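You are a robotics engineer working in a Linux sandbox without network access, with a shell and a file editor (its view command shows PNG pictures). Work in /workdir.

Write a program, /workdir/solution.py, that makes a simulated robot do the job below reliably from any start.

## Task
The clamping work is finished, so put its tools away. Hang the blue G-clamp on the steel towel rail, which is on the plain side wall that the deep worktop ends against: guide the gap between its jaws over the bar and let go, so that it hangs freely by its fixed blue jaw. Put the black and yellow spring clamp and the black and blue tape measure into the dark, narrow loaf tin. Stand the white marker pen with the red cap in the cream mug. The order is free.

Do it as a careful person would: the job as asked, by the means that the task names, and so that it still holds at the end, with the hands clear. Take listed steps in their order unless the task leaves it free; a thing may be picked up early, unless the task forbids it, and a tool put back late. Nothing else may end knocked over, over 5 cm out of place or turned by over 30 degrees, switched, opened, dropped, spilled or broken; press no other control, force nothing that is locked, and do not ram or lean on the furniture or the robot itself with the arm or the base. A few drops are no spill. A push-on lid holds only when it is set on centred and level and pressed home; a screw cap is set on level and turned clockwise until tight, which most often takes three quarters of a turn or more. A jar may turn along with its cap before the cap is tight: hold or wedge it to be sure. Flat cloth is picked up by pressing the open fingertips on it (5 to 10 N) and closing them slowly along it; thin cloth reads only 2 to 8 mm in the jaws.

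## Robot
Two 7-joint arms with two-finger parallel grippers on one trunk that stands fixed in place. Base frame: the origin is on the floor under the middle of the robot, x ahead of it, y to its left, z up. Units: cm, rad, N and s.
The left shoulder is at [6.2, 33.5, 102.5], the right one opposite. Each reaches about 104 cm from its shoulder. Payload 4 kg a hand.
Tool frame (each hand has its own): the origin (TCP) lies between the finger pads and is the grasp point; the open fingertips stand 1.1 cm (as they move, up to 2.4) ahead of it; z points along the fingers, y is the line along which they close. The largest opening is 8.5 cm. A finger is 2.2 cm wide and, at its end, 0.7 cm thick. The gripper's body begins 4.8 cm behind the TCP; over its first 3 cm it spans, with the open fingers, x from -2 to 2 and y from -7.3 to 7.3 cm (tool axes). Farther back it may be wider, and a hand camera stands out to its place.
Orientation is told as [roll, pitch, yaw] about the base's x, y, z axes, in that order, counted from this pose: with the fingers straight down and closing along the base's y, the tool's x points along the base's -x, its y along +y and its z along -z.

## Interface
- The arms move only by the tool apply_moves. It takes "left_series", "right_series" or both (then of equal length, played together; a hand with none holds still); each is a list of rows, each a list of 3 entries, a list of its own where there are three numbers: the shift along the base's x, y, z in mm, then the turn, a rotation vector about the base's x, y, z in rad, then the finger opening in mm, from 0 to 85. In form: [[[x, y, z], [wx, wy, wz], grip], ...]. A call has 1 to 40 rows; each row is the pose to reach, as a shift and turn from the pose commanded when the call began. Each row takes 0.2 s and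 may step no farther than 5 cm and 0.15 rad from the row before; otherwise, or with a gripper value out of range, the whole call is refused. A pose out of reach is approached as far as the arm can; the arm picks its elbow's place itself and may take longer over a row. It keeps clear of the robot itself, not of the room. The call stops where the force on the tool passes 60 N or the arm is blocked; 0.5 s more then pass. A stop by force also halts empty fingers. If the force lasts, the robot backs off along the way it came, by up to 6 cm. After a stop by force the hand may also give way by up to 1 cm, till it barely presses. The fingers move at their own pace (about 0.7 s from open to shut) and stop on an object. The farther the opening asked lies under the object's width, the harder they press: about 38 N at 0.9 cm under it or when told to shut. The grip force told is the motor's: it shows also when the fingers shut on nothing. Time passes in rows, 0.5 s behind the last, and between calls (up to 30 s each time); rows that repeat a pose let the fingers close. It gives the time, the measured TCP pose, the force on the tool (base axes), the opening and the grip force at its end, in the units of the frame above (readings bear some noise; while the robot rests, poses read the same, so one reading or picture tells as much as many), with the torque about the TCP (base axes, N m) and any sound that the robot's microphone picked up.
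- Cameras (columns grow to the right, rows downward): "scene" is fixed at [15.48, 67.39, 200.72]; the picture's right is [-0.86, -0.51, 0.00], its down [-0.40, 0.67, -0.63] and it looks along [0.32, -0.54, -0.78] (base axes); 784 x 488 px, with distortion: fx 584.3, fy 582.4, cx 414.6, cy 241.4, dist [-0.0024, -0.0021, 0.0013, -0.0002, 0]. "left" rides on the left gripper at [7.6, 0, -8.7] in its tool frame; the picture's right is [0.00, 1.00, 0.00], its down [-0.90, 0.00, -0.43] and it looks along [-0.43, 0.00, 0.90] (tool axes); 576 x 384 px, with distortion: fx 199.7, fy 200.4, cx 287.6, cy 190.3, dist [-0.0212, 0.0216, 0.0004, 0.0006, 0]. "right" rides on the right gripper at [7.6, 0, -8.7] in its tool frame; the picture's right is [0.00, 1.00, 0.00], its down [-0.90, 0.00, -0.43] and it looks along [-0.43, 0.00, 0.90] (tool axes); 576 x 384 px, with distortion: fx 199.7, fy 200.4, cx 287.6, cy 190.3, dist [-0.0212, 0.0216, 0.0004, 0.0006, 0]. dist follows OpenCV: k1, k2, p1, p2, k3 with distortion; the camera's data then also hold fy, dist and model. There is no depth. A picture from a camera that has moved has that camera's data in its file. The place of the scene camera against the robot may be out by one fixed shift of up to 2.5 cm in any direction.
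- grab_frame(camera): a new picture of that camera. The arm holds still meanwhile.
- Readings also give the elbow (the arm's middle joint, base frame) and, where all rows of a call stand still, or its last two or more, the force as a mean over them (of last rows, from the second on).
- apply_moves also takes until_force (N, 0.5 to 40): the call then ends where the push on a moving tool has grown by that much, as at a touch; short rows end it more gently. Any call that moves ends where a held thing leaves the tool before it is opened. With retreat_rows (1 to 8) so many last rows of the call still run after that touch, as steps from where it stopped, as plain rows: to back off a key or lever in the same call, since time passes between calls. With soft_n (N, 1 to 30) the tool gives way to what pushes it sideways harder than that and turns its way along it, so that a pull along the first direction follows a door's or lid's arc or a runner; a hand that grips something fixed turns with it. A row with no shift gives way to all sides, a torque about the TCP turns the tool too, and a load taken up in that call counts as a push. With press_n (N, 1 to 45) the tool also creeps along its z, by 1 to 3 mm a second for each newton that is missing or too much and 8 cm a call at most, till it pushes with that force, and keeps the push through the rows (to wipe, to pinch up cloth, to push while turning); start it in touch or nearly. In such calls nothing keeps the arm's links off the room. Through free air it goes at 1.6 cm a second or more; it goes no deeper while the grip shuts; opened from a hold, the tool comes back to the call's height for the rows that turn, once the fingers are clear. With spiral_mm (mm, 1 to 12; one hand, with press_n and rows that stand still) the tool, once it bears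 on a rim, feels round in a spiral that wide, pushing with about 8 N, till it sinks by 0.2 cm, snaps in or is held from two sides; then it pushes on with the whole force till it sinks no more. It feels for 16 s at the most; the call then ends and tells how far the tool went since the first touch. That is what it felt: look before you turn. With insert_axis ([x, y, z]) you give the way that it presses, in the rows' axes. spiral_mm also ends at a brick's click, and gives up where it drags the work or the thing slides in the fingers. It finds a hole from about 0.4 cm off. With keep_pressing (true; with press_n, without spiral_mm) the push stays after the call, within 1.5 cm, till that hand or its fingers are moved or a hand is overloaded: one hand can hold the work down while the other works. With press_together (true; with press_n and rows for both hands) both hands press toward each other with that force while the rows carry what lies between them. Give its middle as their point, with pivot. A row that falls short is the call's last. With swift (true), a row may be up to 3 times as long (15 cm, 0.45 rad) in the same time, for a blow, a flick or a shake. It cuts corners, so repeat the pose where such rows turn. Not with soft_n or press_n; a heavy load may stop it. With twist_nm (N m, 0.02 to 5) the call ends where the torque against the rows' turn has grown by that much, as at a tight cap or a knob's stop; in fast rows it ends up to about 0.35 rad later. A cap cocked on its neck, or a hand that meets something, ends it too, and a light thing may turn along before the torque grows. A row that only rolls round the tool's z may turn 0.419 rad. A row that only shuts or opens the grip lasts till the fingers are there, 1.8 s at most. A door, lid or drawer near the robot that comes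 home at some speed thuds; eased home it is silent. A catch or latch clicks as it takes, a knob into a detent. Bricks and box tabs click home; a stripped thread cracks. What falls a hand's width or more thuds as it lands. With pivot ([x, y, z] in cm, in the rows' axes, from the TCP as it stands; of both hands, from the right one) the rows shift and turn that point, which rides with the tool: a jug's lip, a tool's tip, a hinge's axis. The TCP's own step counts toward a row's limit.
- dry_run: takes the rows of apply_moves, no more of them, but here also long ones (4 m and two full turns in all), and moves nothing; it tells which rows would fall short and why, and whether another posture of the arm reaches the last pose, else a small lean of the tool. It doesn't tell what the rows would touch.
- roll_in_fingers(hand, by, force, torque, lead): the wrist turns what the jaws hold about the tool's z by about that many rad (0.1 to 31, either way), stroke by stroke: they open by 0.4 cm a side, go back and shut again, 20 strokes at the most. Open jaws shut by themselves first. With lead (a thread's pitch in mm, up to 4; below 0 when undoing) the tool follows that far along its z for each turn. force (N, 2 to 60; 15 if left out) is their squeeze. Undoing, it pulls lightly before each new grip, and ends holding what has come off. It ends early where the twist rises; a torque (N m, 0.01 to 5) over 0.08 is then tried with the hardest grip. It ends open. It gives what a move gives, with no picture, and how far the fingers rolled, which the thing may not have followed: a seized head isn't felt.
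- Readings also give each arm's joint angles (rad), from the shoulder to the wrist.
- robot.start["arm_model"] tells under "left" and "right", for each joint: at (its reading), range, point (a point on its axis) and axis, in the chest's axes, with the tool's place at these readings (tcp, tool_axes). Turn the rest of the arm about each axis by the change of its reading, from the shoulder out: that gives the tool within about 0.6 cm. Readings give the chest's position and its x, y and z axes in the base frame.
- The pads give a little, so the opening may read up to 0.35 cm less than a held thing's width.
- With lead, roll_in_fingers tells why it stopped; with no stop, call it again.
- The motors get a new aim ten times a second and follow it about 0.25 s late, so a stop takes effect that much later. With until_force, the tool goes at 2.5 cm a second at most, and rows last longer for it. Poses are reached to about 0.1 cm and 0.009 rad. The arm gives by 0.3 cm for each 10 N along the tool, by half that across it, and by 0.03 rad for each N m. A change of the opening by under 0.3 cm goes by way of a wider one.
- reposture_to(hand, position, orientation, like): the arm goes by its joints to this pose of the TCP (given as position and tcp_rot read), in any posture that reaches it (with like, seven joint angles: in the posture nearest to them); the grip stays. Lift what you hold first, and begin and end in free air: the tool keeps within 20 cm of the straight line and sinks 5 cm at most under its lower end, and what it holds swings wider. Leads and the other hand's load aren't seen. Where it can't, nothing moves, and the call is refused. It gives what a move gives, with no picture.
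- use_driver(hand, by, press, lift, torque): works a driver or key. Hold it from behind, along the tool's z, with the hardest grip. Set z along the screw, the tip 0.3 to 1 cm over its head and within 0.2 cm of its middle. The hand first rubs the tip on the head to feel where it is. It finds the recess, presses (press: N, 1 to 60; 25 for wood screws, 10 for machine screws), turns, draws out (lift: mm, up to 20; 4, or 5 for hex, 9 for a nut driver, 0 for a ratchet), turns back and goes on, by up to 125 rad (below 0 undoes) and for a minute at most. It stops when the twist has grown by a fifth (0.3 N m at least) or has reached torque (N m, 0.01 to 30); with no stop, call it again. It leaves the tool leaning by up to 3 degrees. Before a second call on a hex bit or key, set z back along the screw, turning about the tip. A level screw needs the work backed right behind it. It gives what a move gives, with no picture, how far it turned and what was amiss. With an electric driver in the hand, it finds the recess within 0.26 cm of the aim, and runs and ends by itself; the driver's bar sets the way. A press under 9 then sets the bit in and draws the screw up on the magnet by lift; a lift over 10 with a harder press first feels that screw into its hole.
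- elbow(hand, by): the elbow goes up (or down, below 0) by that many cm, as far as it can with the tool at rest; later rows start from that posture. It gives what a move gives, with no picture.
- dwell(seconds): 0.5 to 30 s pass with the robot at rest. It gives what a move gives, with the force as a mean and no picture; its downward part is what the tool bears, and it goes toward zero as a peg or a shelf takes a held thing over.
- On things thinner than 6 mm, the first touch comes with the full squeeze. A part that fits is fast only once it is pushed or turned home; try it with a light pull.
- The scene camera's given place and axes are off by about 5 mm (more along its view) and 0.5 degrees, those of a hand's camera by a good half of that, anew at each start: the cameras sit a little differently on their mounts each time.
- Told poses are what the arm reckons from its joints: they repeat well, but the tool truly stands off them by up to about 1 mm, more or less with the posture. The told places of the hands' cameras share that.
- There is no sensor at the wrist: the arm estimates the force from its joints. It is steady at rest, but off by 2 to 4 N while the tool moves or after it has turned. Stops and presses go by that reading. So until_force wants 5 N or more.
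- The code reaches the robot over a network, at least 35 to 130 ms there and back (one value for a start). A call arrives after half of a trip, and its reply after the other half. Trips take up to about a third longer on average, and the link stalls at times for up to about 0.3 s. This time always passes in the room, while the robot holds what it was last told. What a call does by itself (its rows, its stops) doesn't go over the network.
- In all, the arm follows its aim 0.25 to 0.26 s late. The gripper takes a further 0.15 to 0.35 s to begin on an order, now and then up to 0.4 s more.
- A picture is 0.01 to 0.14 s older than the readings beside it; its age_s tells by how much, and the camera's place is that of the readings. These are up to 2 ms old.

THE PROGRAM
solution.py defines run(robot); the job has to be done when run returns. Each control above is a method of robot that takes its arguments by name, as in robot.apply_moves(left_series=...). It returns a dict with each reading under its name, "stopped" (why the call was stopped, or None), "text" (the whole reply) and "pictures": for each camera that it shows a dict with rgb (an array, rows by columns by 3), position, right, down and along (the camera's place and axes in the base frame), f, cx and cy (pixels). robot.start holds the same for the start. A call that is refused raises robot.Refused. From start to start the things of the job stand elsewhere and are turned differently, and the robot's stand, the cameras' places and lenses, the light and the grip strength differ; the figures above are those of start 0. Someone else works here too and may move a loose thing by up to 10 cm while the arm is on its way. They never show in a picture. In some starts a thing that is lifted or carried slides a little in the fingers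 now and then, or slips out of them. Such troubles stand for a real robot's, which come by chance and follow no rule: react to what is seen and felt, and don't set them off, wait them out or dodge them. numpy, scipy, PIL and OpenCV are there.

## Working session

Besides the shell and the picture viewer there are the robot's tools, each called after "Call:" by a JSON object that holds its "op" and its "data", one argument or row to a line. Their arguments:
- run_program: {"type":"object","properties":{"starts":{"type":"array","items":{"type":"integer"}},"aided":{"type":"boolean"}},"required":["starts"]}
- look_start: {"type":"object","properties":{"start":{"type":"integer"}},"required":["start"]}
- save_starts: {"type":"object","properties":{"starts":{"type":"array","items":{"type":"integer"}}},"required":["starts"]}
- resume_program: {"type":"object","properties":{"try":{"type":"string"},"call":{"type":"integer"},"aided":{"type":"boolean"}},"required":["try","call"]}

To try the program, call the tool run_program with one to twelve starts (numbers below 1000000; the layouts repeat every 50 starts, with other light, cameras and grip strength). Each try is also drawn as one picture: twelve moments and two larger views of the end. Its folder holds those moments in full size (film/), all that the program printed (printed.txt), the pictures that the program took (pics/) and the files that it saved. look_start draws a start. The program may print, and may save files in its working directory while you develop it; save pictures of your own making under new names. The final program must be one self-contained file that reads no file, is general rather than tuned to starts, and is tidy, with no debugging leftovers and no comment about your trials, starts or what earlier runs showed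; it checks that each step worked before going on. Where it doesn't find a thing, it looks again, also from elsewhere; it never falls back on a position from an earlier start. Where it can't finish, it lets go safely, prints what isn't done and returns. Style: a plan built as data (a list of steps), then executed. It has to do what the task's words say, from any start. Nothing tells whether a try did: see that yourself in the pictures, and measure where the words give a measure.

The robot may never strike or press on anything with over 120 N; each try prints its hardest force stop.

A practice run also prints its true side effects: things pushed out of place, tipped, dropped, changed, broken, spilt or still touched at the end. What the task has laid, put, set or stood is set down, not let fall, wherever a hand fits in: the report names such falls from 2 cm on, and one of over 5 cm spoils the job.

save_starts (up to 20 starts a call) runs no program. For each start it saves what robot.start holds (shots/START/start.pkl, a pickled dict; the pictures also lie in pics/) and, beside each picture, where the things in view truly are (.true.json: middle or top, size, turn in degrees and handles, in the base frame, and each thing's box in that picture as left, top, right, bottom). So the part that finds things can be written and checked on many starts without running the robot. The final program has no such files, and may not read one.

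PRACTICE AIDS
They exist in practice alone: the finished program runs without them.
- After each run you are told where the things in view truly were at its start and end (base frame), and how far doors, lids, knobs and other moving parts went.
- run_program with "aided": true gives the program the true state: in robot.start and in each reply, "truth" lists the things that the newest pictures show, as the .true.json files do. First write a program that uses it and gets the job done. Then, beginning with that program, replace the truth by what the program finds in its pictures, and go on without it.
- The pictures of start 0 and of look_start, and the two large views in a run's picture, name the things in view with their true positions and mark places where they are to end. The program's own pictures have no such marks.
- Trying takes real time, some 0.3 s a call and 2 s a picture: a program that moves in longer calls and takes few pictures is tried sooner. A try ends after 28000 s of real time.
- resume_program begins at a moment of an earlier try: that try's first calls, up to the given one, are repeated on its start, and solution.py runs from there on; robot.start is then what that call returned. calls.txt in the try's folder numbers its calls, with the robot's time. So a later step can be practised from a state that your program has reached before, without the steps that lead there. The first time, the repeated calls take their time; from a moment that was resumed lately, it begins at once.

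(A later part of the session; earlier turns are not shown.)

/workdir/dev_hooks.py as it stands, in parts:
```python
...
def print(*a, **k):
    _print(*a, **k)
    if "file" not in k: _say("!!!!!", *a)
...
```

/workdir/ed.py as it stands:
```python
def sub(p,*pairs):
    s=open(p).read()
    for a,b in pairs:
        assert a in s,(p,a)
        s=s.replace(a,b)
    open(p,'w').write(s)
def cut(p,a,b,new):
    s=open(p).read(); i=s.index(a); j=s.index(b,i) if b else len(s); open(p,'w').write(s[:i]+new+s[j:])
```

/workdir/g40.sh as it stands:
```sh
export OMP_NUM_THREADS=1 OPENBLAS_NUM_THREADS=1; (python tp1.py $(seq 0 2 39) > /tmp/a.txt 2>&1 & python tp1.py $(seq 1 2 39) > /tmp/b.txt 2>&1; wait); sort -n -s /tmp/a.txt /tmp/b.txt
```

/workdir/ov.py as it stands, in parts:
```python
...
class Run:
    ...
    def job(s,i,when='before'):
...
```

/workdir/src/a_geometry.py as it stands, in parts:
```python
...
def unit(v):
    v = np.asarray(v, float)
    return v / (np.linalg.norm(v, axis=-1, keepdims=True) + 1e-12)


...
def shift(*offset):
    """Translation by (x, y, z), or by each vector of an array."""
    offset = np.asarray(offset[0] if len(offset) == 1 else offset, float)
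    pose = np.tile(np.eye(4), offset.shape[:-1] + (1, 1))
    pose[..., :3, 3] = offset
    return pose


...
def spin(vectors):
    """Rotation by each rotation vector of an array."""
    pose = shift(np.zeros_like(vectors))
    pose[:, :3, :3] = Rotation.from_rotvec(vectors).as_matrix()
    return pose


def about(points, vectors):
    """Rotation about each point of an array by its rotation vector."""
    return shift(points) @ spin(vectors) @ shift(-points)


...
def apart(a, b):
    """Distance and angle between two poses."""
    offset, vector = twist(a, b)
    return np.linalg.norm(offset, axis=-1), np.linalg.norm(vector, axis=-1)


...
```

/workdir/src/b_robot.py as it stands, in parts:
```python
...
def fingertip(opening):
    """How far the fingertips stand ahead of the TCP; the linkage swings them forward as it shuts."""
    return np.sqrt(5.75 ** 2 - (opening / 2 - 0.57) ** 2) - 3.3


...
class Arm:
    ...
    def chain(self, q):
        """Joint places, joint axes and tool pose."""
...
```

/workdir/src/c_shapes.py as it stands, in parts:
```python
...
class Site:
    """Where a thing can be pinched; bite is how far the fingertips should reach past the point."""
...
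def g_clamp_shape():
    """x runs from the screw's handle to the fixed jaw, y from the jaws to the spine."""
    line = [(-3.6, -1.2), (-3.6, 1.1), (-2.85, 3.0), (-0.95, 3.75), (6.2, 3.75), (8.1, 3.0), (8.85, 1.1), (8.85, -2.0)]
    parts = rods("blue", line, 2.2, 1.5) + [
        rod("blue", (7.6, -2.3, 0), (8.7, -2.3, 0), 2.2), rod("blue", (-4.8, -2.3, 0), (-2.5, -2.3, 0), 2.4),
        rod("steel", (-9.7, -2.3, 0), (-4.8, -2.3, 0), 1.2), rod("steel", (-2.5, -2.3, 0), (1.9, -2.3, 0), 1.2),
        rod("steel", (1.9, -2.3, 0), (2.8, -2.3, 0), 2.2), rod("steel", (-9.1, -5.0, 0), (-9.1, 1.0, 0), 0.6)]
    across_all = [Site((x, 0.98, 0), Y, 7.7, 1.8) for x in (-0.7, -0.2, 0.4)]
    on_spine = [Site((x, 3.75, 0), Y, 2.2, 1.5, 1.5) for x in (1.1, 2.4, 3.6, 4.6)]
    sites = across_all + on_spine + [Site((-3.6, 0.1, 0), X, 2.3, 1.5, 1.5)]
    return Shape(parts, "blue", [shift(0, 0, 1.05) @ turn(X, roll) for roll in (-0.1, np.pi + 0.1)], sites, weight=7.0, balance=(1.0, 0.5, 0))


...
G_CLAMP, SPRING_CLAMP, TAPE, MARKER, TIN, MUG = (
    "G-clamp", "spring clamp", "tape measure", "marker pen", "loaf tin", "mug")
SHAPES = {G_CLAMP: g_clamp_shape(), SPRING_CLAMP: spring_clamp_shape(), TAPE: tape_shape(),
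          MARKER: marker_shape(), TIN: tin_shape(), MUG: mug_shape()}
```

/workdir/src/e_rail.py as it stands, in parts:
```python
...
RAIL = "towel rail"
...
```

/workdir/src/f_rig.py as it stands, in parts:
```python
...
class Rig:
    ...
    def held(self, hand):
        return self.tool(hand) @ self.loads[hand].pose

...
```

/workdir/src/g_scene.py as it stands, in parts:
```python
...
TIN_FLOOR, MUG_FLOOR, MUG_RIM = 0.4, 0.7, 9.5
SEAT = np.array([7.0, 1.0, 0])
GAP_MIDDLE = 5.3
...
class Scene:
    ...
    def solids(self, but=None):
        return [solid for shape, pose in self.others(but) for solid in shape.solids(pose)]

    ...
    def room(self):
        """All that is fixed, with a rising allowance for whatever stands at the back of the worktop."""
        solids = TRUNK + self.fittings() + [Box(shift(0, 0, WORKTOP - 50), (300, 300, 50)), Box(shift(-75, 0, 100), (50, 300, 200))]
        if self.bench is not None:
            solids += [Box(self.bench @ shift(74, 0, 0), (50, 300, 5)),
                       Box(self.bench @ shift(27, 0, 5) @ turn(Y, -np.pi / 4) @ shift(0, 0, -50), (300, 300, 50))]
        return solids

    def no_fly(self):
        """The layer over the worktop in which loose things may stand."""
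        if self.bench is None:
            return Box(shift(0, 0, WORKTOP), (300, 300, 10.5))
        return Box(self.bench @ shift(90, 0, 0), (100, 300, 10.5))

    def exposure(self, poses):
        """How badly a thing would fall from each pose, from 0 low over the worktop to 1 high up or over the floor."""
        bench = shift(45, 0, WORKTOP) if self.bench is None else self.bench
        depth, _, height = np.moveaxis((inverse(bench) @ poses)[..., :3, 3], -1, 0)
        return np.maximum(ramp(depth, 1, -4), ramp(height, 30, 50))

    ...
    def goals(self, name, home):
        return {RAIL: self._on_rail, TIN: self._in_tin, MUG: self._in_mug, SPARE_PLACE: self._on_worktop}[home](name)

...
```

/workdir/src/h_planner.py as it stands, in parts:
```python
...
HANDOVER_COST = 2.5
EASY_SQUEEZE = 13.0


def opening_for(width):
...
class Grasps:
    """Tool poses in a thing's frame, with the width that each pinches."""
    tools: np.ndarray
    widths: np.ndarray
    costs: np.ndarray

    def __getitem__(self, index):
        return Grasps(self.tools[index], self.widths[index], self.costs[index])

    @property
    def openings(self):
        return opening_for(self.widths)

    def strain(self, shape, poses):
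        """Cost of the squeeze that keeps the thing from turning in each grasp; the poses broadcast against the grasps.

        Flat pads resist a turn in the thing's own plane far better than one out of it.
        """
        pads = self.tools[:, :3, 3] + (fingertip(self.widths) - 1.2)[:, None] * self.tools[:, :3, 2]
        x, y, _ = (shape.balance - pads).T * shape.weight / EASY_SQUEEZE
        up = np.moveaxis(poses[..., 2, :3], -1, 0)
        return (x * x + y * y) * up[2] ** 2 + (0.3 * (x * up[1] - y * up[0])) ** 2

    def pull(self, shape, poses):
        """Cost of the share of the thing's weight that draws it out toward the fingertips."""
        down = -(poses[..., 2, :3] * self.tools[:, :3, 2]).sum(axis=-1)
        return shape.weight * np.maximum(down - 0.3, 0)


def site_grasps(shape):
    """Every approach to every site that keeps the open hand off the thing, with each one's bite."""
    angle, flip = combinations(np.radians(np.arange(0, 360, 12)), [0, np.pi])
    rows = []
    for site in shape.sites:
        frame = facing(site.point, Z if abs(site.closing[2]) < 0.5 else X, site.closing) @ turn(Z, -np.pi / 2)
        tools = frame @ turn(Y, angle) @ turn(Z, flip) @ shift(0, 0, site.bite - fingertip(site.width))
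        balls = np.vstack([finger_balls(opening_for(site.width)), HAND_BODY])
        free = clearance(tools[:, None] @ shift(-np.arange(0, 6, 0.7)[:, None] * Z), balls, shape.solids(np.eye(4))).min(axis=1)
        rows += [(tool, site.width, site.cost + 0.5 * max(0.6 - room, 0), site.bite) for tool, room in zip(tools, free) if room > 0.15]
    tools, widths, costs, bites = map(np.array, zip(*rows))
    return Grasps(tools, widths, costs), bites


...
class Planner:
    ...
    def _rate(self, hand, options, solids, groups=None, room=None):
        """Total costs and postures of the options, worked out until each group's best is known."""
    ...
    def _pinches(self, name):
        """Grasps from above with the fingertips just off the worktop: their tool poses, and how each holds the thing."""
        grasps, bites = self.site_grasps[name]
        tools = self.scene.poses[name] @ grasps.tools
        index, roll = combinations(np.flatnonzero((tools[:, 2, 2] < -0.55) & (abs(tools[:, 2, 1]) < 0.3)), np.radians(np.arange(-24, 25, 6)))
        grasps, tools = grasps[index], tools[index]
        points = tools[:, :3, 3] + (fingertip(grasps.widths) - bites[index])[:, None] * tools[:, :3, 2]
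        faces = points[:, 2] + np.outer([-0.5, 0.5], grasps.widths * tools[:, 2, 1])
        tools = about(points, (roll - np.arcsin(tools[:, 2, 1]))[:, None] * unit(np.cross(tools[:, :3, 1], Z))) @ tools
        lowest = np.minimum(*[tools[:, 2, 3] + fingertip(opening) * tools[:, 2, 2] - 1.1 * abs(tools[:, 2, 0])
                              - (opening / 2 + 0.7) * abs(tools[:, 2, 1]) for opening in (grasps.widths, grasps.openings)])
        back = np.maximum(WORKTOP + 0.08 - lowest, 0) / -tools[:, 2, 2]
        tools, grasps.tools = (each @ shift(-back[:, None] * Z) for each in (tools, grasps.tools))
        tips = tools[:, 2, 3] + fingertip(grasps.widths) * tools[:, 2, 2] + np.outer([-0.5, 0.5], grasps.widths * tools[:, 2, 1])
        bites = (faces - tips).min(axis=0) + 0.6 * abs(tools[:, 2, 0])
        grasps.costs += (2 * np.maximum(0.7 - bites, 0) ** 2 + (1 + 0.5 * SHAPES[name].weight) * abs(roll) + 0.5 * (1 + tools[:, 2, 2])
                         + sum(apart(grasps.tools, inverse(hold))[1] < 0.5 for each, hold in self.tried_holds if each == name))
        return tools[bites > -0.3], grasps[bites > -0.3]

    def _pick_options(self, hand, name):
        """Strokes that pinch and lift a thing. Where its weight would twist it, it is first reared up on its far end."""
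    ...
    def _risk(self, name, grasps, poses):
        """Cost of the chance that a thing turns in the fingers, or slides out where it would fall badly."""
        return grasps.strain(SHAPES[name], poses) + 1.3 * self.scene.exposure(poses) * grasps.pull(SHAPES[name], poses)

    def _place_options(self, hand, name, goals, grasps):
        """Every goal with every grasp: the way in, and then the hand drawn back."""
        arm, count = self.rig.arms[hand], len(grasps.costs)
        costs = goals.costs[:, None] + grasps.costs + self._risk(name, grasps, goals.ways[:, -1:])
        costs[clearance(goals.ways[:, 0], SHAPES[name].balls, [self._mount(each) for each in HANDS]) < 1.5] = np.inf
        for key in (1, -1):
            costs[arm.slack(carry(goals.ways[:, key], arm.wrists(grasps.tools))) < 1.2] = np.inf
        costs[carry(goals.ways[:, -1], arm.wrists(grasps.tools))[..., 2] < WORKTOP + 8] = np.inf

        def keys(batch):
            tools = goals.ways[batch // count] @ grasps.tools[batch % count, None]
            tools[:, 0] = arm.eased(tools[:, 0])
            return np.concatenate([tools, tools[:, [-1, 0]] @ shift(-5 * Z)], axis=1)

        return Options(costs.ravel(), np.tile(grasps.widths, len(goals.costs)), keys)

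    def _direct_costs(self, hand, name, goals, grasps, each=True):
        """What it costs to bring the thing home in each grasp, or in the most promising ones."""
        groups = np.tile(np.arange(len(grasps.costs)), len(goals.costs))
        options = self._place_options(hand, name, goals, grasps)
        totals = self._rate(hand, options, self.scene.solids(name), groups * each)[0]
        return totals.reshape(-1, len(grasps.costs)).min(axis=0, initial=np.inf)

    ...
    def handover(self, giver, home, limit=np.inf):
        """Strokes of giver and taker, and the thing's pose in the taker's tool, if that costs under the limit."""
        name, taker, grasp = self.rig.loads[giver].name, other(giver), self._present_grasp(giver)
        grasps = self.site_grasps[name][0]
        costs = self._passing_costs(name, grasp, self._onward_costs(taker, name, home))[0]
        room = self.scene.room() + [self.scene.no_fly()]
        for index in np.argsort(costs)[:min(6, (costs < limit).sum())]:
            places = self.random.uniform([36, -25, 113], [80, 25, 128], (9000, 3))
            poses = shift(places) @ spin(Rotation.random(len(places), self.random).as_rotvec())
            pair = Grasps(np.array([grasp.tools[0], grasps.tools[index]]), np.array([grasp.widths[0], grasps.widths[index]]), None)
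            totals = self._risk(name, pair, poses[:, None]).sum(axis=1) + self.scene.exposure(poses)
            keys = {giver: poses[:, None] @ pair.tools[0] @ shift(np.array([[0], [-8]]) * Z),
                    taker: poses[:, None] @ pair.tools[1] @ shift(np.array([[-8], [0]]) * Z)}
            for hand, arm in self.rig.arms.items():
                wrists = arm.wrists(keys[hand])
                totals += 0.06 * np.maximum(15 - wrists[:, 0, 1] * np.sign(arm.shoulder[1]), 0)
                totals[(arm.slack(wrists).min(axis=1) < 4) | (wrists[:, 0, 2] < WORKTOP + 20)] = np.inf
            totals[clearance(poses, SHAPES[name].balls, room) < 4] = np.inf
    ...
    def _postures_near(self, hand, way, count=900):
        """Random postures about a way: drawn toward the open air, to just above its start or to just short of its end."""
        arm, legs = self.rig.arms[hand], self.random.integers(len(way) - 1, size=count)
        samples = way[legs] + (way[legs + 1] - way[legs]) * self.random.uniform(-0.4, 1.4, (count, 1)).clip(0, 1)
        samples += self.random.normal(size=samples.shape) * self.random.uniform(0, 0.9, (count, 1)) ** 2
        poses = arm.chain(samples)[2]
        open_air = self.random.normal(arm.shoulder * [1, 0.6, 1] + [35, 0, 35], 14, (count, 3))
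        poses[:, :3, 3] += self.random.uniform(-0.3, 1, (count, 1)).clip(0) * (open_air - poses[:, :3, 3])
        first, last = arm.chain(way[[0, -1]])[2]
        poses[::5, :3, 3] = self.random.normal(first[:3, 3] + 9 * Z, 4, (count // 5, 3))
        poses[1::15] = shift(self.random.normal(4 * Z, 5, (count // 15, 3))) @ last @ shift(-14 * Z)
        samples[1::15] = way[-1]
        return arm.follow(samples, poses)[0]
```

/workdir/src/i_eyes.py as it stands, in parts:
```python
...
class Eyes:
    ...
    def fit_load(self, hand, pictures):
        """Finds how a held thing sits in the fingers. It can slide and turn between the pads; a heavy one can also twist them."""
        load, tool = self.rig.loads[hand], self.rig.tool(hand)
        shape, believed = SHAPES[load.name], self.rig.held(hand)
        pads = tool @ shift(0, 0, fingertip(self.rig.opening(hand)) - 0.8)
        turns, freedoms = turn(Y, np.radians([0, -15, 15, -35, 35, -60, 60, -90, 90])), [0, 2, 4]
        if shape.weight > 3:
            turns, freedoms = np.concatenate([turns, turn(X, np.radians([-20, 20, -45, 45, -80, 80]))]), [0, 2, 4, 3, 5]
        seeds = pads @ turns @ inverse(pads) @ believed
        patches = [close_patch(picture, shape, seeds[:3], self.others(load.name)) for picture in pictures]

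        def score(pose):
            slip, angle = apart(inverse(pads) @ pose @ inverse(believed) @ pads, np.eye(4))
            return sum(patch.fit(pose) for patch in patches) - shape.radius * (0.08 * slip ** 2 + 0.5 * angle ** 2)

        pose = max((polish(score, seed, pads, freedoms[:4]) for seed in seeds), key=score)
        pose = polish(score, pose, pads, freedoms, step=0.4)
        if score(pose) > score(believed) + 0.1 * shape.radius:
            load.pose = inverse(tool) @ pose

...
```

```bash
cd /workdir; echo; awk '$1>=195 && $1<=270' runs/019_start4/trace.txt | grep -v "viewpoint\|look #" | cut -c1-130| sed 's/  */ /g'; echo; awk '$1>=190 && $1<=265' runs/018_start23/trace.txt | grep -v "viewpoint\|look #" | cut -c1-130| sed 's/  */ /g'; echo;  awk '$1>=545 && $1<=625' runs/019_start29/trace.txt | grep -v "viewpoint\|look #" | cut -c1-130| sed 's/  */ /g'
```

```text
 198.4 64 repost r (50.0 -2.5 129.8 y67) w8.50/0 F [1. 2. 3.] 
 201.9 64 repost r (73.3 4.9 121.8 y-34) w8.50/0 F [-0. 1. 2.] 
 203.4 64 repost r (75.2 15.2 114.7 y-34) w8.50/0 F [-0. 2. 1.] 
 203.4 66 fit_load #22l #23r d1.36 at[4.8 3.6 0. ] z[-0.6 0.08 0.8 ] y[ 0.04 1. -0.06]
 206.3 66 apply_ r (75.2 15.2 114.8 y-34) w4.28/0 F [-0. 2. 1.] 
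 207.2 66 apply_ r (75.7 15.1 114.8 y-35) w4.28/0 F [ 0. -1. 1.] 
 211.0 66 apply_ r (80.7 21.4 114.2 y-35) w4.28/0 F [ 0. -1. 0.] 
 212.6 66 apply_ r (80.5 21.6 114.3 y-35) w2.23/43 F [-1. 3. 0.] 
 214.8 66 apply_ l (79.2 21.5 123.8 y60) w4.21/0 F [-0. -0. 2.] 
 216.5 66 apply_ l (72.2 20.1 127.4 y60) w4.21/0 F [0. 1. 2.] 
 219.7 66 repost l (67.9 10.3 153.9 y-163) w4.21/0 F [-0. -2. -3.] 
 223.0 66 repost l (51.9 8.5 144.1 y-117) w4.21/0 F [ 1. -2. -1.] 
 226.2 66 repost l (30.9 33.0 130.5 y-91) w4.21/0 F [ 3. -0. 4.] 
 226.2 67 fit_load #24r d0.60 at[-3.6 -0.1 0.5] z[-0.03 -0.43 0.9 ] y[-1. 0.04 -0.02]
 226.2 70 PLACE towel rail right c1.3 lean86 w2.2 (14.6 -73.4 102.3 y-89)
 236.3 73 repost r (88.3 -0.8 112.8 y-62) w2.16/43 F [2. 1. 1.] 
 238.5 73 repost r (86.0 -29.2 119.3 y-101) w2.16/42 F [ 4. 2. -4.] 
 240.6 73 repost r (70.5 -54.7 129.8 y-143) w2.16/43 F [ 3. 2. -3.] 
 243.4 73 repost r (45.8 -69.6 139.1 y-177) w2.12/43 F [ 3. 4. -4.] 
 245.6 73 repost r (31.9 -65.1 120.3 y151) w2.09/42 F [ 4. 3. -4.] 
 247.9 73 repost r (16.4 -51.0 112.6 y115) w2.09/42 F [ 2. 3. -5.] 
 249.8 73 repost r (15.4 -62.2 101.2 y116) w2.09/42 F [ 4. 4. -4.] 
 249.8 74 fit_load #25l #26r d4.29 at[-3.7 -0.4 1. ] z[-0.27 -0.28 0.92] y[-0.96 0.02 -0.28]
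 249.8 74 PLACE towel rail right c1.6 lean71 w2.1 (21.0 -73.1 102.3 y-89)
 253.9 74 repost r (21.2 -62.4 101.4 y131) w2.09/42 F [ 3. 2. -4.] 
 253.9 76 fit_load #27l #28r d0.30 at[-3.7 -0.5 0.8] z[-0.26 -0.29 0.92] y[-0.96 0.02 -0.27]
 253.9 76 PLACE towel rail right c0.6 lean72 w2.1 (21.0 -73.1 102.3 y-89)
 257.9 76 apply_ r (21.5 -66.0 101.3 y131) w2.09/42 F [ 1. 0. -6.] 
 261.3 76 apply_ r (21.4 -72.9 100.8 y131) w2.09/43 F [-0. -0. -4.] 
 264.8 76 apply_ r (21.5 -72.8 99.7 y131) w2.09/42 F [-0. 2. -4.] 
 266.2 76 apply_ r (21.5 -72.8 99.7 y131) w4.10/0 F [-0. 0. -0.] 
 268.9 76 apply_ r (25.0 -59.3 103.0 y131) w4.10/0 F [ 0. -0. 0.] 

 190.6 47 repost l (77.7 27.7 117.0 y-38) w2.20/26 F [-2. 0. -5.] 
 194.0 47 repost l (71.5 23.4 126.0 y83) w2.20/26 F [-2. 0. -5.] 
 196.9 48 repost r (52.7 -18.5 119.7 y91) w8.50/0 F [-1. 0. 2.] 
 199.0 48 repost r (62.2 1.5 122.1 y55) w8.50/0 F [1. 1. 1.] 
 201.3 48 repost r (69.3 13.8 120.4 y-17) w8.50/0 F [-0. 1. 2.] 
 201.3 49 fit_load #19l #20r d1.14 at[4.3 3.7 0.1] z[-0.62 0.03 0.78] y[-0.01 1. -0.04]
 204.2 49 apply_ r (69.3 13.8 120.5 y-17) w4.31/0 F [-0. 0. 2.] 
 205.2 49 apply_ r (70.5 13.6 120.4 y-13) w4.31/0 F [1. 1. 0.] 
 209.1 49 apply_ r (74.6 20.1 118.0 y-13) w4.31/0 F [-0. -2. 0.] 
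 210.9 49 apply_ r (74.6 20.1 117.9 y-13) w2.24/27 F [-1. 1. -2.] 
 212.6 49 apply_ l (71.5 23.5 126.1 y82) w4.24/0 F [-0. -1. -1.] 
 214.5 49 apply_ l (64.2 22.4 129.2 y82) w4.24/0 F [-2. -1. -1.] 
 217.9 49 repost l (61.1 10.0 151.9 y90) w4.24/0 F [-2. -1. 0.] 
 221.0 49 repost l (48.3 9.0 142.0 y-107) w4.24/0 F [-1. 0. -1.] 
 224.3 49 repost l (30.9 32.9 130.7 y-91) w4.24/0 F [-2. 0. -0.] 
 224.3 50 fit_load #21r d0.62 at[-3.6 0.3 0.5] z[ 0.03 -0.39 0.92] y[-1. 0.02 0.04]
 224.3 51 PLACE towel rail right c1.5 lean89 w2.2 (15.0 -67.8 102.6 y-89)
 230.0 52 repost r (89.8 0.5 119.8 y71) w2.24/26 F [ 0. -0. -5.] 
 234.7 52 repost r (82.0 3.8 145.0 y69) w2.17/27 F [ 1. -0. -6.] 
 237.9 52 repost r (79.5 -24.9 141.2 y24) w2.13/26 F [-1. 1. -8.] 
 240.9 52 repost r (71.7 -40.7 130.6 y-147) w2.13/26 F [ -1. -0. -10.] 
 242.9 52 repost r (43.3 -57.0 111.3 y147) w2.03/26 F [-0. -1. -9.] 
 242.9 52 REFUSED right from [0.625, 0.892, 1.031, 1.571, 0.672, 1.419, 2.204] to [0.36, 0.85, 0.8, 1.99, 0.5, 1.85, 2.23] other 
 244.5 52 repost r (28.2 -54.5 107.9 y125) w2.03/26 F [-1. -1. -8.] 
 245.8 52 repost r (17.2 -47.6 109.8 y105) w2.03/26 F [-1. -2. -9.] 
 247.5 52 repost r (15.9 -56.3 101.4 y112) w2.03/26 F [-1. -1. -7.] 
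 247.5 53 fit_load #22l #23r d3.45 at[-3.6 0.3 0.6] z[ 0.26 -0.35 0.9 ] y[-0.96 0.04 0.29]
 247.5 53 PLACE towel rail right c2.4 lean88 w2.0 (16.5 -66.5 102.8 y-124)
 250.0 53 repost r (17.6 -54.8 103.5 y125) w2.03/27 F [-2. -2. -9.] 
 250.0 55 fit_load #24l #25r d0.00 at[-3.6 0.3 0.6] z[ 0.26 -0.35 0.9 ] y[-0.96 0.04 0.29]
 250.0 55 PLACE towel rail right c2.2 lean88 w2.0 (16.5 -66.5 102.8 y-124)
 253.8 55 apply_ r (17.5 -58.3 102.7 y125) w2.03/26 F [ 1. 2. -6.] 
 257.1 55 apply_ r (17.6 -65.0 100.9 y125) w2.03/26 F [ 0. -1. -5.] 
 260.4 55 apply_ r (17.6 -64.9 100.0 y125) w2.03/26 F [-1. -0. -4.] 
 261.8 55 apply_ r (17.7 -64.8 100.0 y125) w4.05/0 F [-0. 0. 1.] 
 264.8 55 apply_ r (21.6 -52.0 103.6 y125) w4.05/0 F [ 0. -1. -1.] 

 546.7 150 repost l (76.9 25.6 137.0 y-121) w8.50/0 F [-4. -1. -0.] 
 549.9 150 repost l (73.8 43.2 145.1 y-77) w8.50/0 F [-4. -0. 2.] 
 553.1 150 repost l (56.4 46.4 137.4 y-56) w8.50/0 F [-2. 1. -0.] 
 556.2 150 repost l (30.9 32.8 130.6 y-91) w8.50/0 F [-1. 1. -0.] 
 556.2 151 fit_load #55r d0.34 at[-3.6 0.1 0.5] z[ 0.01 -0.24 0.97] y[-1. -0. 0.01]
 556.2 167 PLACE towel rail right c1.7 lean88 w2.2 (15.7 -63.1 102.9 y-88)
 588.4 183 repost r (77.4 -9.5 125.0 y-27) w2.21/25 F [-3. 4. -5.] 
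 590.6 183 repost r (79.7 -20.2 137.4 y12) w2.21/26 F [-5. 6. -6.] 
 592.9 183 repost r (72.5 -34.3 162.1 y93) w2.21/26 F [-6. 6. -3.] 
 596.4 183 repost r (72.5 -49.7 148.7 y68) w2.16/25 F [-2. 2. -4.] 
 596.4 183 REFUSED right from [0.274, 0.251, 0.457, 1.019, 0.627, 0.611, 1.728] to [0.59, 0.26, 0.83, 1.35, 1.57, 0.56, 2.48] othe
 598.5 183 repost r (70.2 -53.9 147.7 y-140) w2.21/25 F [-1. 1. -5.] 
 600.6 183 repost r (68.7 -54.7 148.2 y-129) w2.21/25 F [ 1. -3. -6.] 
 603.2 183 repost r (53.6 -60.7 123.0 y175) w2.21/26 F [ 2. -3. -4.] 
 605.8 183 repost r (29.5 -48.7 110.7 y126) w2.16/25 F [ 4. -3. -5.] 
 607.6 183 repost r (16.2 -51.9 101.7 y117) w2.16/25 F [ 3. -0. -6.] 
 607.6 184 fit_load #56l #57r d2.42 at[-3.6 0.3 0.5] z[ 0.17 -0.19 0.97] y[-0.98 0.01 0.18]
 607.6 185 PLACE towel rail right c1.7 lean89 w2.2 (10.8 -63.3 103.0 y-156)
 610.3 185 repost r (12.0 -52.0 101.8 y103) w2.11/26 F [ 2. -2. -6.] 
 610.3 186 fit_load #58l #59r d1.57 at[-3.7 0.6 0.3] z[ 0.27 -0.18 0.95] y[-0.96 0.02 0.28]
 610.3 186 PLACE towel rail right c2.9 lean90 w2.1 (16.9 -61.9 103.0 y-122)
 613.1 186 repost r (11.1 -52.7 107.7 y99) w2.11/25 F [ 2. -2. -7.] 
 614.6 186 repost r (18.1 -50.0 103.7 y116) w2.08/26 F [ 1. -2. -7.] 
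 614.6 187 fit_load #60l #61r d0.00 at[-3.7 0.6 0.3] z[ 0.27 -0.18 0.95] y[-0.96 0.02 0.28]
 614.6 187 PLACE towel rail right c2.0 lean90 w2.1 (16.9 -61.9 103.0 y-122)
 618.0 187 apply_ r (18.2 -53.4 103.0 y116) w2.08/26 F [ 1. 1. -3.] 
 621.4 187 apply_ r (18.4 -60.3 101.2 y116) w2.08/25 F [-1. -0. -7.] 
```

```bash
cd /workdir && cat only_g.py mkres.py ed.py; grep -n "RAIL_RADIUS\|RAIL_HALF\|RAIL_DEPTH" src/e_rail.py | head -3; cat > t11.py <<'E'
from ov import *
r=Run('019_start2'); i=[k for k,x in enumerate(r.recs) if abs(x['before']['readings']['time_s']-97.4)<.2][-1]; j=r.job(i,'after'); pl=j.planner
for k in (i,): print(j.scene.poses[G_CLAMP], r.recs[i]['truth'])
o,holds=pl._pick_options('right',G_CLAMP); c0=holds.costs.copy()
tot,post=pl._rate('right',o,j.scene.solids(G_CLAMP),np.arange(len(c0)))
holds.costs=tot; good=np.argsort(tot)[:120]
T=pl._direct_costs('right',G_CLAMP,j.scene.goals(G_CLAMP,RAIL),holds[good],each=True)
for k in np.argsort(T)[:14]:
    g=good[k]; K=o.keys(np.array([g]))[0]; t=holds.tools[g]
    print('%.2f %.2f %.2f'%(c0[g],tot[g],T[k]),(t[:3,3]+1.5*t[:3,2]).round(1),t[:3,2].round(2),'roll%.2f'%K[2][2,1],'z%.1f'%K[2][2,3])
E
python t11.py
```

```text
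PLAN[:] = [s for s in PLAN if not s.subjects or s.subjects[0] == G_CLAMP]
# mkres.py RUN rec when exp.py  -> builds solution.py that resumes with the state of a record and runs experiment(job)
import sys,pickle,glob,base64,subprocess
d=sorted(glob.glob(f'runs/{sys.argv[1]}') or glob.glob(f'runs/{sys.argv[1]}*'))[-1]; recs=pickle.load(open(d+'/recs.pkl','rb')); st=recs[int(sys.argv[2])][sys.argv[3]]; start=pickle.load(open(d+'/start.pkl','rb'))
blob=base64.b64encode(pickle.dumps((start,st))).decode()
open('/tmp/res.py','w').write(open(sys.argv[4]).read()+f'''
import base64 as _b64
def _run(robot):
    start, st = _pickle.loads(_b64.b64decode("{blob}"))
    now = dict(robot.start); robot.start = start
    job = Job(robot); rig = job.rig
    rig.readings.update(st["readings"]); rig.readings.update(now)
    job.scene.poses = dict(st["poses"]); job.scene.last_seen = dict(st["poses"]); job.scene.homes = dict(st["homes"]); rig.scene_shift = st["shift"]
    if st["rail"] is not None: job.scene.set_rail(st["rail"])
    rig.loads = {{h: Load(n, P.copy()) for h, (n, P) in st["loads"].items()}}
    for h in HANDS: rig.grips[h] = 0.0 if h in rig.loads else WIDE_OPEN
    experiment(job)
''')
print(subprocess.run(['./build.sh','dev','/tmp/res.py'],capture_output=True,text=True))
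def sub(p,*pairs):
    s=open(p).read()
    for a,b in pairs:
        assert a in s,(p,a)
        s=s.replace(a,b)
    open(p,'w').write(s)
def cut(p,a,b,new):
    s=open(p).read(); i=s.index(a); j=s.index(b,i) if b else len(s); open(p,'w').write(s[:i]+new+s[j:])
7:RAIL_HALF, RAIL_DEPTH, RAIL_RADIUS = 20.0, 8.5, 0.75
10:                     + [(x, -y, 0) for x in (-RAIL_HALF, RAIL_HALF) for y in (1.5, 3, 4.5, 6, 7.5)])
50:        fits = (travel.min(axis=1) > 15) & (length > 6) & (length / 2 + abs(slide) < RAIL_HALF + 3)
[[ -0.3   -0.95   0.1   78.96]
 [ -0.95   0.3   -0.03 -18.06]
 [  0.    -0.1   -1.    91.05]
 [  0.     0.     0.     1.  ]] [{'name': 'spring clamp', 'centre': [77.7, -0.2, 91.2], 'size': [15.2, 4.3, 2.3], 'yaw': -90.0, 'tilt': 2, 'foot_top_z': [89.9, 92.6], 'handles': [[75.5, 3.5, 91.1]]}, {'name': 'loaf tin', 'centre': [89.0, 10.0, 93.5], 'size': [25.0, 13.0, 7.0], 'yaw': -90.0, 'tilt': 0, 'foot_top_z': [90.0, 97.0]}, {'name': 'tape measure', 'centre': [76.0, 17.3, 93.3], 'size': [7.2, 3.2, 6.7], 'yaw': 46.0, 'tilt': 1, 'foot_top_z': [90.0, 96.7]}, {'name': 'marker pen', 'centre': [76.3, 46.8, 90.9], 'size': [13.5, 2.0, 1.8], 'yaw': -120.0, 'tilt': 0, 'foot_top_z': [90.0, 91.8]}, {'name': 'g clamp', 'centre': [79.3, -18.5, 90.9], 'size': [19.4, 9.9, 2.7], 'yaw': -106.0, 'tilt': 171, 'foot_top_z': [88.7, 93.2], 'handles': [[74.9, -19.7, 90.7]]}, {'name': 'towel rail', 'top': [35.0, -67.5, 110.7], 'size': [1.6, 34.0], 'yaw': -90.0}, {'name': 'middle batten screw', 'centre': [100.5, -23.0, 93.2], 'size': [1.0, 1.0, 3.1], 'yaw': -90.0, 'tilt': 0, 'foot_top_z': [91.6, 94.7]}, {'name': 'support batten', 'centre': [100.5, -23.0, 92.2], 'size': [36.0, 6.8, 4.4], 'yaw': -90.0, 'tilt': 0, 'foot_top_z': [90.0, 94.4]}, {'name': 'left batten screw', 'centre': [100.5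, -12.0, 93.2], 'size': [1.0, 1.0, 3.1], 'yaw': -90.0, 'tilt': 0, 'foot_top_z': [91.6, 94.7]}, {'name': 'right batten screw', 'centre': [100.5, -34.0, 93.2], 'size': [1.0, 1.0, 3.1], 'yaw': -90.0, 'tilt': 0, 'foot_top_z': [91.6, 94.7]}, {'name': 'flat bit', 'centre': [99.7, -0.3, 90.3], 'size': [0.7, 0.6, 2.4], 'yaw': -50.0, 'tilt': 92, 'foot_top_z': [89.9, 90.6]}, {'name': 'spare battery release button', 'centre': [107.1, -43.2, 95.5], 'handles': [[107.0, -43.1, 95.9]], 'moves': 'turns', 'axis': [0.5, 0.87, 0.0], 'pivot': [106.9, -43.1, 94.7], 'now': -0.0, 'shut_open': [0.0, 14.0]}, {'name': 'case screw', 'centre': [111.6, -8.3, 90.8], 'size': [1.0, 1.0, 1.7], 'yaw': -10.0, 'tilt': 78, 'foot_top_z': [90.1, 91.4]}, {'name': 'case screw', 'centre': [113.9, -12.8, 90.8], 'size': [1.0, 1.0, 1.7], 'yaw': -85.0, 'tilt': 78, 'foot_top_z': [90.1, 91.4]}, {'name': 'parts dish', 'centre': [113.5, -10.0, 91.8], 'size': [15.2, 14.8, 3.5], 'yaw': -90.0, 'tilt': 0, 'foot_top_z': [90.0, 93.5]}, {'name': 'case screw', 'centre': [114.8, -9.3, 90.8], 'size': [1.0, 1.0, 1.7], 'yaw': 20.0, 'tilt': 78, 'foot_top_z': [90.1, 91.4]}]
1.31 1.43 4.55 [-0.3  1.   0.2] [-0.21 -0.    0.98] roll0.10 z92.2
1.66 1.85 4.67 [-0.8  1.   0.2] [-0.21 -0.    0.98] roll0.10 z92.2
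1.13 1.36 4.73 [0.3 1.  0.2] [-0.21 -0.    0.98] roll0.10 z92.2
0.80 1.11 4.90 [-0.4  1.   0.5] [-0.41 -0.    0.91] roll0.00 z91.8
1.20 1.54 5.23 [-0.9  1.   0.5] [-0.41 -0.    0.91] roll0.00 z91.8
1.72 2.00 5.53 [-0.7  1.   0. ] [-0.41 -0.    0.91] roll0.10 z92.3
1.31 2.19 5.63 [-0.3  1.   0.2] [-0.21 -0.    0.98] roll-0.10 z92.2
1.38 1.66 5.64 [-0.2  1.   0. ] [-0.41 -0.    0.91] roll0.10 z92.3
1.13 1.99 5.67 [0.3 1.  0.2] [-0.21 -0.    0.98] roll-0.10 z92.2
1.66 2.59 5.75 [-0.8  1.   0.2] [-0.21 -0.    0.98] roll-0.10 z92.2
0.80 1.66 5.75 [-0.4  1.   0.5] [-0.41 -0.    0.91] roll-0.00 z91.8
1.20 2.08 5.85 [-0.9  1.   0.5] [-0.41 -0.    0.91] roll-0.00 z91.8
3.62 4.50 6.32 [-3.6  0.3 -0.4] [ 0.   -0.41  0.91] roll-0.00 z92.7
3.84 4.85 6.40 [-3.6  0.5 -0.5] [ 0.   -0.59  0.81] roll-0.00 z92.6
```

```bash
cd /workdir && cp -r src src_019 && cat > e4.py <<'E'
from ed import *
sub('src/c_shapes.py',
("""    sites = across_all + on_spine + [Site((-3.6, 0.1, 0), X, 2.3, 1.5, 1.5)]
""","""    sites = across_all + on_spine + [Site((-3.6, 0.1, 0), X, 2.3, 1.5, 1.5), Site((7.2, 3.4, 0), Z, 1.5, 1.7)]
"""))
sub('src/g_scene.py',("SEAT = np.array([7.0, 1.0, 0])","SEAT = np.array([7.0, 0.4, 0])"))
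cut('src/h_planner.py','    def strain(self, shape, poses):','def site_grasps','''    @property
    def edgewise(self):
        """One for a pinch on a flat thing's edges, zero for one on its faces."""
        return 1 - self.tools[:, 2, 1] ** 2

    def strain(self, shape, poses):
        """Cost of the squeeze that keeps the thing from turning in each grasp; the poses broadcast against the grasps.

        Pads on the edges resist a turn in the thing's own plane far better than one out of it.
        """
        pads = self.tools[:, :3, 3] + (fingertip(self.widths) - 1.2)[:, None] * self.tools[:, :3, 2]
        x, y, _ = (shape.balance - pads).T * shape.weight / EASY_SQUEEZE
        up = np.moveaxis(poses[..., 2, :3], -1, 0)
        return (0.4 + 0.6 * self.edgewise) * (x * x + y * y) * up[2] ** 2 + (0.4 - 0.3 * self.edgewise) * (x * up[1] - y * up[0]) ** 2

    def pull(self, shape, poses):
        """Cost of the share of the thing's weight that draws its edges out toward the fingertips."""
        down = -(poses[..., 2, :3] * self.tools[:, :3, 2]).sum(axis=-1)
        return shape.weight * self.edgewise * np.maximum(down - 0.3, 0)

    def frailty(self, shape):
        """Cost of carrying a heavy thing by a narrow bar's edges, between which it tends to roll."""
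        return self.edgewise * (shape.weight / self.widths) ** 2 * (shape.weight > HEAVY)


''')
sub('src/h_planner.py',
("EASY_SQUEEZE = 13.0\n","EASY_SQUEEZE = 13.0\nHEAVY = 3.0\n"),
("""        grasps.costs += (2 * np.maximum(0.7 - bites, 0) ** 2 + (1 + 0.5 * SHAPES[name].weight) * abs(roll) + 0.5 * (1 + tools[:, 2, 2])""",
 """        grasps.costs += ((1 + SHAPES[name].weight) * (np.maximum(0.7 - bites, 0) ** 2 + abs(roll)) + 0.5 * (1 + tools[:, 2, 2])"""),
("""        costs = goals.costs[:, None] + grasps.costs + self._risk(name, grasps, goals.ways[:, -1:])
""","""        costs = goals.costs[:, None] + grasps.costs + self._risk(name, grasps, goals.ways[:, -1:])
        costs += self.scene.exposure(goals.ways[:, -1:]) * grasps.frailty(SHAPES[name])
"""),
("""            places = self.random.uniform([36, -25, 113], [80, 25, 128], (9000, 3))
            poses = shift(places) @ spin(Rotation.random(len(places), self.random).as_rotvec())
""","""            places = self.random.uniform([36, -25, 113], [80, 28 - 3, 130], (9000, 3))
            poses = shift(places) @ spin(Rotation.random(len(places), self.random).as_rotvec())
            nearby = self.random.normal(size=(2, 3000, 3)) * self.random.uniform(0, 1, (3000, 1))
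            poses[:3000] = shift(12 * nearby[0]) @ about(present[:3, 3], 0.6 * nearby[1]) @ present
            distance, angle = apart(present, poses)
"""),
("""self.scene.exposure(poses)
            keys = {giver""","""self.scene.exposure(poses)
            totals += grasp.frailty(SHAPES[name]) * (0.004 * distance + 0.1 * angle)
            keys = {giver"""),
("""        room = self.scene.room() + [self.scene.no_fly()]
        for index""","""        room, present = self.scene.room() + [self.scene.no_fly()], self.rig.held(giver)
        for index"""),
("[80, 28 - 3, 130]","[80, 25, 130]"),
("""        first, last = arm.chain(way[[0, -1]])[2]
""","""        first, last = arm.chain(way[[0, -1]])[2]
        if hand in self.rig.loads:
            up = poses[::2, :3, :3] @ last[2, :3]
            poses[::2] = about(poses[::2, :3, 3], unit(np.cross(up, Z)) * np.arccos(up[:, 2:].clip(-1, 1))) @ poses[::2]
"""),
("drawn toward the open air, to just above its start or to just short of its end.\"\"\"","drawn toward the open air, to just above its start or to just short of its end.\n\n        Half of them hold a load the same way up as at the end.\n        \"\"\""))
sub('src/i_eyes.py',("shape.weight > 3:","shape.weight > HEAVY:"))
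E
python e4.py; ONLY=G- ./g40.sh | cut -c1-220
```

```text
0 | G-:R(-0.4,1 y) l24 r0 c7.1 >L(7.1,3 z) e0.3 put l80 c1.7 sk0 v4 9s | N7/0,d0.0 N10/8,d0.4
1 | G-:L(-3.6,-0 x) l30 r0 c12.6 >R(7.1,3 z) e1.0 put l80 c1.8 sk0 v6 15s | N32/8,d0.2 N29/14,d0.4
2 | G-:R(-3.6,-0 x) l30 r0 c9.3 rear65 >L(7.3,3 z) e0.3 put l92 c1.9 sk0 v2 7s | N14/6,d0.2 N8/8,d0.2
3 | G-:R(0.4,1 y) l0 r0 c5.6 >L(7.1,3 z) e0.0 put l80 c1.4 sk0 v4 11s | N5/0,d0.0 N9/9,d0.3
4 | G-:R(0.2,1 y) l12 r0 c6.7 put l72 c5.0 sk-25 v4 8s | N4/1,d0.3
5 | G-:L(0.6,1 y) l24 r0 c6.6 >R(7.1,3 z) e0.1 put l80 c1.5 sk0 v5 12s | N7/2,d0.1 N29/11,d0.3
6 | G-:L(0.4,1 y) l0 r0 c5.4 >R(6.5,3 z) e1.0 put l20 c1.7 sk0 v2 9s | N5/1,d0.2 N15/15,d1.0
7 | G-:L(0.4,1 y) l0 r0 c5.1 >R(6.5,3 z) e1.0 put l20 c1.9 sk0 v2 11s | N5/2,d0.3 N15/15,d0.9
8 | G-:L(0.4,1 y) l0 r0 c5.2 >R(6.5,3 z) e1.0 put l20 c1.9 sk0 v3 12s | N5/2,d0.2 N15/15,d0.9
9 | G-:L(0.4,1 y) l0 r0 c5.1 >R(7.1,3 z) e1.0 put l80 c1.8 sk0 v7 17s | N5/2,d0.3 N29/14,d0.4
10 | G-:L(0.6,1 y) l12 r0 c5.8 >R(7.1,3 z) e0.1 put l80 c1.5 sk0 v4 16s | N6/2,d0.0 N29/8,d0.2
11 | G-:L(0.4,1 y) l0 r0 c5.4 >R(6.5,3 z) e0.3 put l20 c1.9 sk0 v4 10s | N5/0,d0.0 N18/17,d0.9
12 | G-:R(0.2,1 y) l12 r0 c6.3 put l72 c4.6 sk-25 v4 8s | N4/1,d0.3
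13 | G-:R(-0.4,1 y) l36 r0 c9.6 put l69 c6.0 sk-32 v2 5s | N5/2,d0.4
14 | G-:R(0.4,1 y) l0 r0 c5.9 >L(7.1,3 z) e0.0 put l80 c2.2 sk0 v3 14s | N5/0,d0.0 N8/8,d0.3
15 | G-:L(0.4,1 y) l0 r0 c4.7 put l88 c3.4 sk-35 v2 2s | N5/1,d0.2
16 | G-:R(0.4,1 y) l0 r0 c5.4 >L(7.1,3 z) e0.0 put l80 c1.5 sk0 v6 11s | N5/0,d0.0 N12/12,d0.2
17 | G-:R(-3.6,0 x) l42 r0 c12.1 rear65 >L(0.4,1 y) e0.4 >R(7.1,3 z) e0.0 put l80 c1.4 sk0 v7 6s | N13/12,d0.1 N1/0,d0.0 N8/8,d0.3
18 | G-:L(0.4,1 y) l0 r0 c5.4 >R(7.1,3 z) e1.0 put l80 c1.6 sk0 v5 18s | N5/1,d0.3 N29/29,d0.2
19 | G-:R(0.4,1 y) l0 r0 c6.1 >L(7.1,3 z) e0.0 put l80 c2.2 sk0 v2 8s | N5/0,d0.0 N9/9,d0.3
20 | G-:L(-0.4,1 y) l36 r0 c8.0 >R(7.0,3 z) e0.2 put l68 c1.7 sk0 v2 8s | N5/0,d0.0 N28/13,d0.4
21 | G-:R(-0.4,1 y) l12 r0 c6.0 put l72 c4.1 sk-25 v4 6s | N8/3,d0.3
22 | G-:R(0.4,1 y) l0 r0 c9.0 >L(7.3,3 z) e0.0 >R(-0.7,1 y) e0.3 put l88 c2.7 sk25 v6 11s | N5/0,d0.0 N29/0,d0.0 N8/2,d0.1
23 | G-:R(0.4,1 y) l0 r0 c6.1 >L(7.1,3 z) e0.0 put l80 c2.3 sk0 v3 11s | N5/0,d0.0 N9/9,d0.3
24 | G-:L(0.4,1 y) l0 r0 c5.4 >R(7.1,3 z) e1.0 put l80 c1.6 sk0 v6 21s | N5/2,d0.3 N29/29,d0.2
25 | G-:L(0.4,1 y) l0 r0 c5.2 >R(6.5,3 z) e1.0 put l20 c1.8 sk0 v2 9s | N5/2,d0.3 N10/10,d0.9
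26 | G-:L(0.4,1 y) l0 r0 c5.2 >R(7.1,3 z) e0.2 put l80 c1.5 sk0 v5 14s | N5/0,d0.0 N29/10,d0.2
27 | G-:L(0.4,1 y) l0 r0 c5.5 >R(7.1,3 z) e1.0 put l80 c1.8 sk0 v6 14s | N5/1,d0.3 N29/14,d0.3
28 | G-:L(0.4,1 y) l0 r0 c4.8 put l88 c3.6 sk-35 v2 4s | N5/1,d0.2
29 | G-:R(0.4,1 y) l0 r0 c6.2 >L(7.1,3 z) e0.0 put l80 c2.5 sk0 v2 13s | N5/0,d0.0 N8/8,d0.3
30 | G-:R(-0.4,1 y) l12 r0 c6.1 put l72 c4.0 sk-25 v3 8s | N8/1,d0.3
31 | G-:L(-0.4,1 y) l36 r0 c8.1 >R(7.0,3 z) e0.5 put l68 c1.9 sk0 v5 15s | N5/0,d0.0 N28/25,d0.9
32 | G-:R(0.4,1 y) l0 r0 c9.1 >L(7.3,3 z) e0.0 >R(-0.7,1 y) e0.3 put l88 c2.7 sk25 v6 15s | N5/0,d0.0 N29/0,d0.0 N8/2,d0.1
33 | G-:L(-0.4,1 y) l36 r0 c8.1 >R(7.0,3 z) e1.0 put l68 c1.8 sk0 v6 14s | N5/1,d0.0 N28/28,d0.7
34 | G-:L(-0.4,1 y) l24 r0 c6.6 >R(7.1,3 z) e1.0 put l80 c1.8 sk0 v6 14s | N7/3,d0.0 N29/29,d0.6
35 | G-:L(0.4,1 y) l0 r0 c5.1 >R(7.1,3 z) e1.0 put l80 c1.6 sk0 v6 19s | N5/1,d0.2 N29/29,d0.2
36 | G-:R(0.6,1 y) l24 r0 c6.7 put l94 c4.0 sk-12 v3 6s | N7/3,d0.1
37 | G-:L(-0.4,1 y) l36 r0 c8.0 >R(7.0,3 z) e1.0 put l68 c1.9 sk0 v6 13s | N5/1,d0.0 N28/17,d0.7
38 | G-:L(0.4,1 y) l0 r0 c5.3 put l88 c3.8 sk-35 v3 12s | N5/1,d0.2
39 | G-:L(0.6,1 y) l12 r0 c5.8 >R(7.1,3 z) e0.9 put l80 c1.5 sk0 v4 15s | N6/1,d0.3 N29/11,d0.2
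```

```bash
cd /workdir && grep -n "def _postures" -A16 src/h_planner.py | head -20 && grep -n "def handover" -A42 src/h_planner.py
```

```text
139:    def _postures(self, hand, keys, solids):
140-        """For each series of tool poses, the cost of the best way to hold the arm, and its first posture."""
141-        arm = self.rig.arms[hand]
142-        q = arm.postures(keys.reshape(-1, 4, 4)).reshape(keys.shape[:2] + (-1, 7))
143-        links = arm.links(arm.chain(q[:, :, :len(arm.SWIVELS)])[0])
144-        room = np.tile(gap(links, arm.RADII, solids, care=8.0).min(axis=1), 4)
145-        margin = arm.margin(q).min(axis=1)
146-        jump = abs(np.diff(q, axis=1)).max(axis=(1, 3), initial=0)
147-        change = abs(q[:, 0] - self.rig.joints(hand))
148-        costs = (0.3 * np.tile(arm.SWIVELS, 4) ** 2 + 0.4 * np.sqrt(change.max(axis=-1)) + 0.03 * change.sum(axis=-1)
149-                 + 2 * np.maximum(0.45 - margin, 0) + 0.1 * (8 - room) + 0.3 * jump)
150-        costs[(margin < 0.12) | (room < 2) | (jump > 1.0)] = np.inf
151-        best = costs.argmin(axis=1)
152-        return costs.min(axis=1), q[np.arange(len(q)), 0, best]
153-
154-    def _rate(self, hand, options, solids, groups=None, room=None):
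155-        """Total costs and postures of the options, worked out until each group's best is known."""
--
447:    def _postures_near(self, hand, way, count=900):
448-        """Random postures about a way: drawn toward the open air, to just above its start or to just short of its end.
328:    def handover(self, giver, home, limit=np.inf):
329-        """Strokes of giver and taker, and the thing's pose in the taker's tool, if that costs under the limit."""
330-        name, taker, grasp = self.rig.loads[giver].name, other(giver), self._present_grasp(giver)
331-        grasps = self.site_grasps[name][0]
332-        costs = self._passing_costs(name, grasp, self._onward_costs(taker, name, home))[0]
333-        room, present = self.scene.room() + [self.scene.no_fly()], self.rig.held(giver)
334-        for index in np.argsort(costs)[:min(6, (costs < limit).sum())]:
335-            places = self.random.uniform([36, -25, 113], [80, 25, 130], (9000, 3))
336-            poses = shift(places) @ spin(Rotation.random(len(places), self.random).as_rotvec())
337-            nearby = self.random.normal(size=(2, 3000, 3)) * self.random.uniform(0, 1, (3000, 1))
338-            poses[:3000] = shift(12 * nearby[0]) @ about(present[:3, 3], 0.6 * nearby[1]) @ present
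339-            distance, angle = apart(present, poses)
340-            pair = Grasps(np.array([grasp.tools[0], grasps.tools[index]]), np.array([grasp.widths[0], grasps.widths[index]]), None)
341-            totals = self._risk(name, pair, poses[:, None]).sum(axis=1) + self.scene.exposure(poses)
342-            totals += grasp.frailty(SHAPES[name]) * (0.004 * distance + 0.1 * angle)
343-            keys = {giver: poses[:, None] @ pair.tools[0] @ shift(np.array([[0], [-8]]) * Z),
344-                    taker: poses[:, None] @ pair.tools[1] @ shift(np.array([[-8], [0]]) * Z)}
345-            for hand, arm in self.rig.arms.items():
346-                wrists = arm.wrists(keys[hand])
347-                totals += 0.06 * np.maximum(15 - wrists[:, 0, 1] * np.sign(arm.shoulder[1]), 0)
348-                totals[(arm.slack(wrists).min(axis=1) < 4) | (wrists[:, 0, 2] < WORKTOP + 20)] = np.inf
349-            totals[clearance(poses, SHAPES[name].balls, room) < 4] = np.inf
350-            chosen, postures = np.argsort(totals)[:min(200, np.isfinite(totals).sum())], {}
351-            for hand in HANDS:
352-                if len(chosen):
353-                    costs_of_hand, postures[hand] = self._postures(hand, keys[hand][chosen], room)
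354-                    totals[chosen] += costs_of_hand
355-            for i in np.argsort(totals[chosen])[:min(20, np.isfinite(totals[chosen]).sum())]:
356-                strokes = []
357-                for hand, width in zip((giver, taker), pair.widths):
358-                    beside = Cluster(self.rig.arms[other(hand)].balls(postures[other(hand)][i]) + [0, 0, 0, 4])
359-                    series = keys[hand][chosen[i]]
360-                    posture = self._traced(hand, series, postures[hand][i], room + [beside])
361-                    if posture is not None and clearance(series, hand_balls(opening_for(width)), room + [beside]).min() > 2:
362-                        strokes.append(Stroke(hand, series, posture, width))
363-                if len(strokes) == 2:
364-                    return strokes[0], strokes[1], inverse(pair.tools[1])
365-        return None
366-
367-    def sweep(self, stroke):
368-        """Balls around all that an arm passes through in a stroke."""
369-        arm, q, balls = self.rig.arms[stroke.hand], stroke.posture, []
370-        for key in stroke.keys:
```

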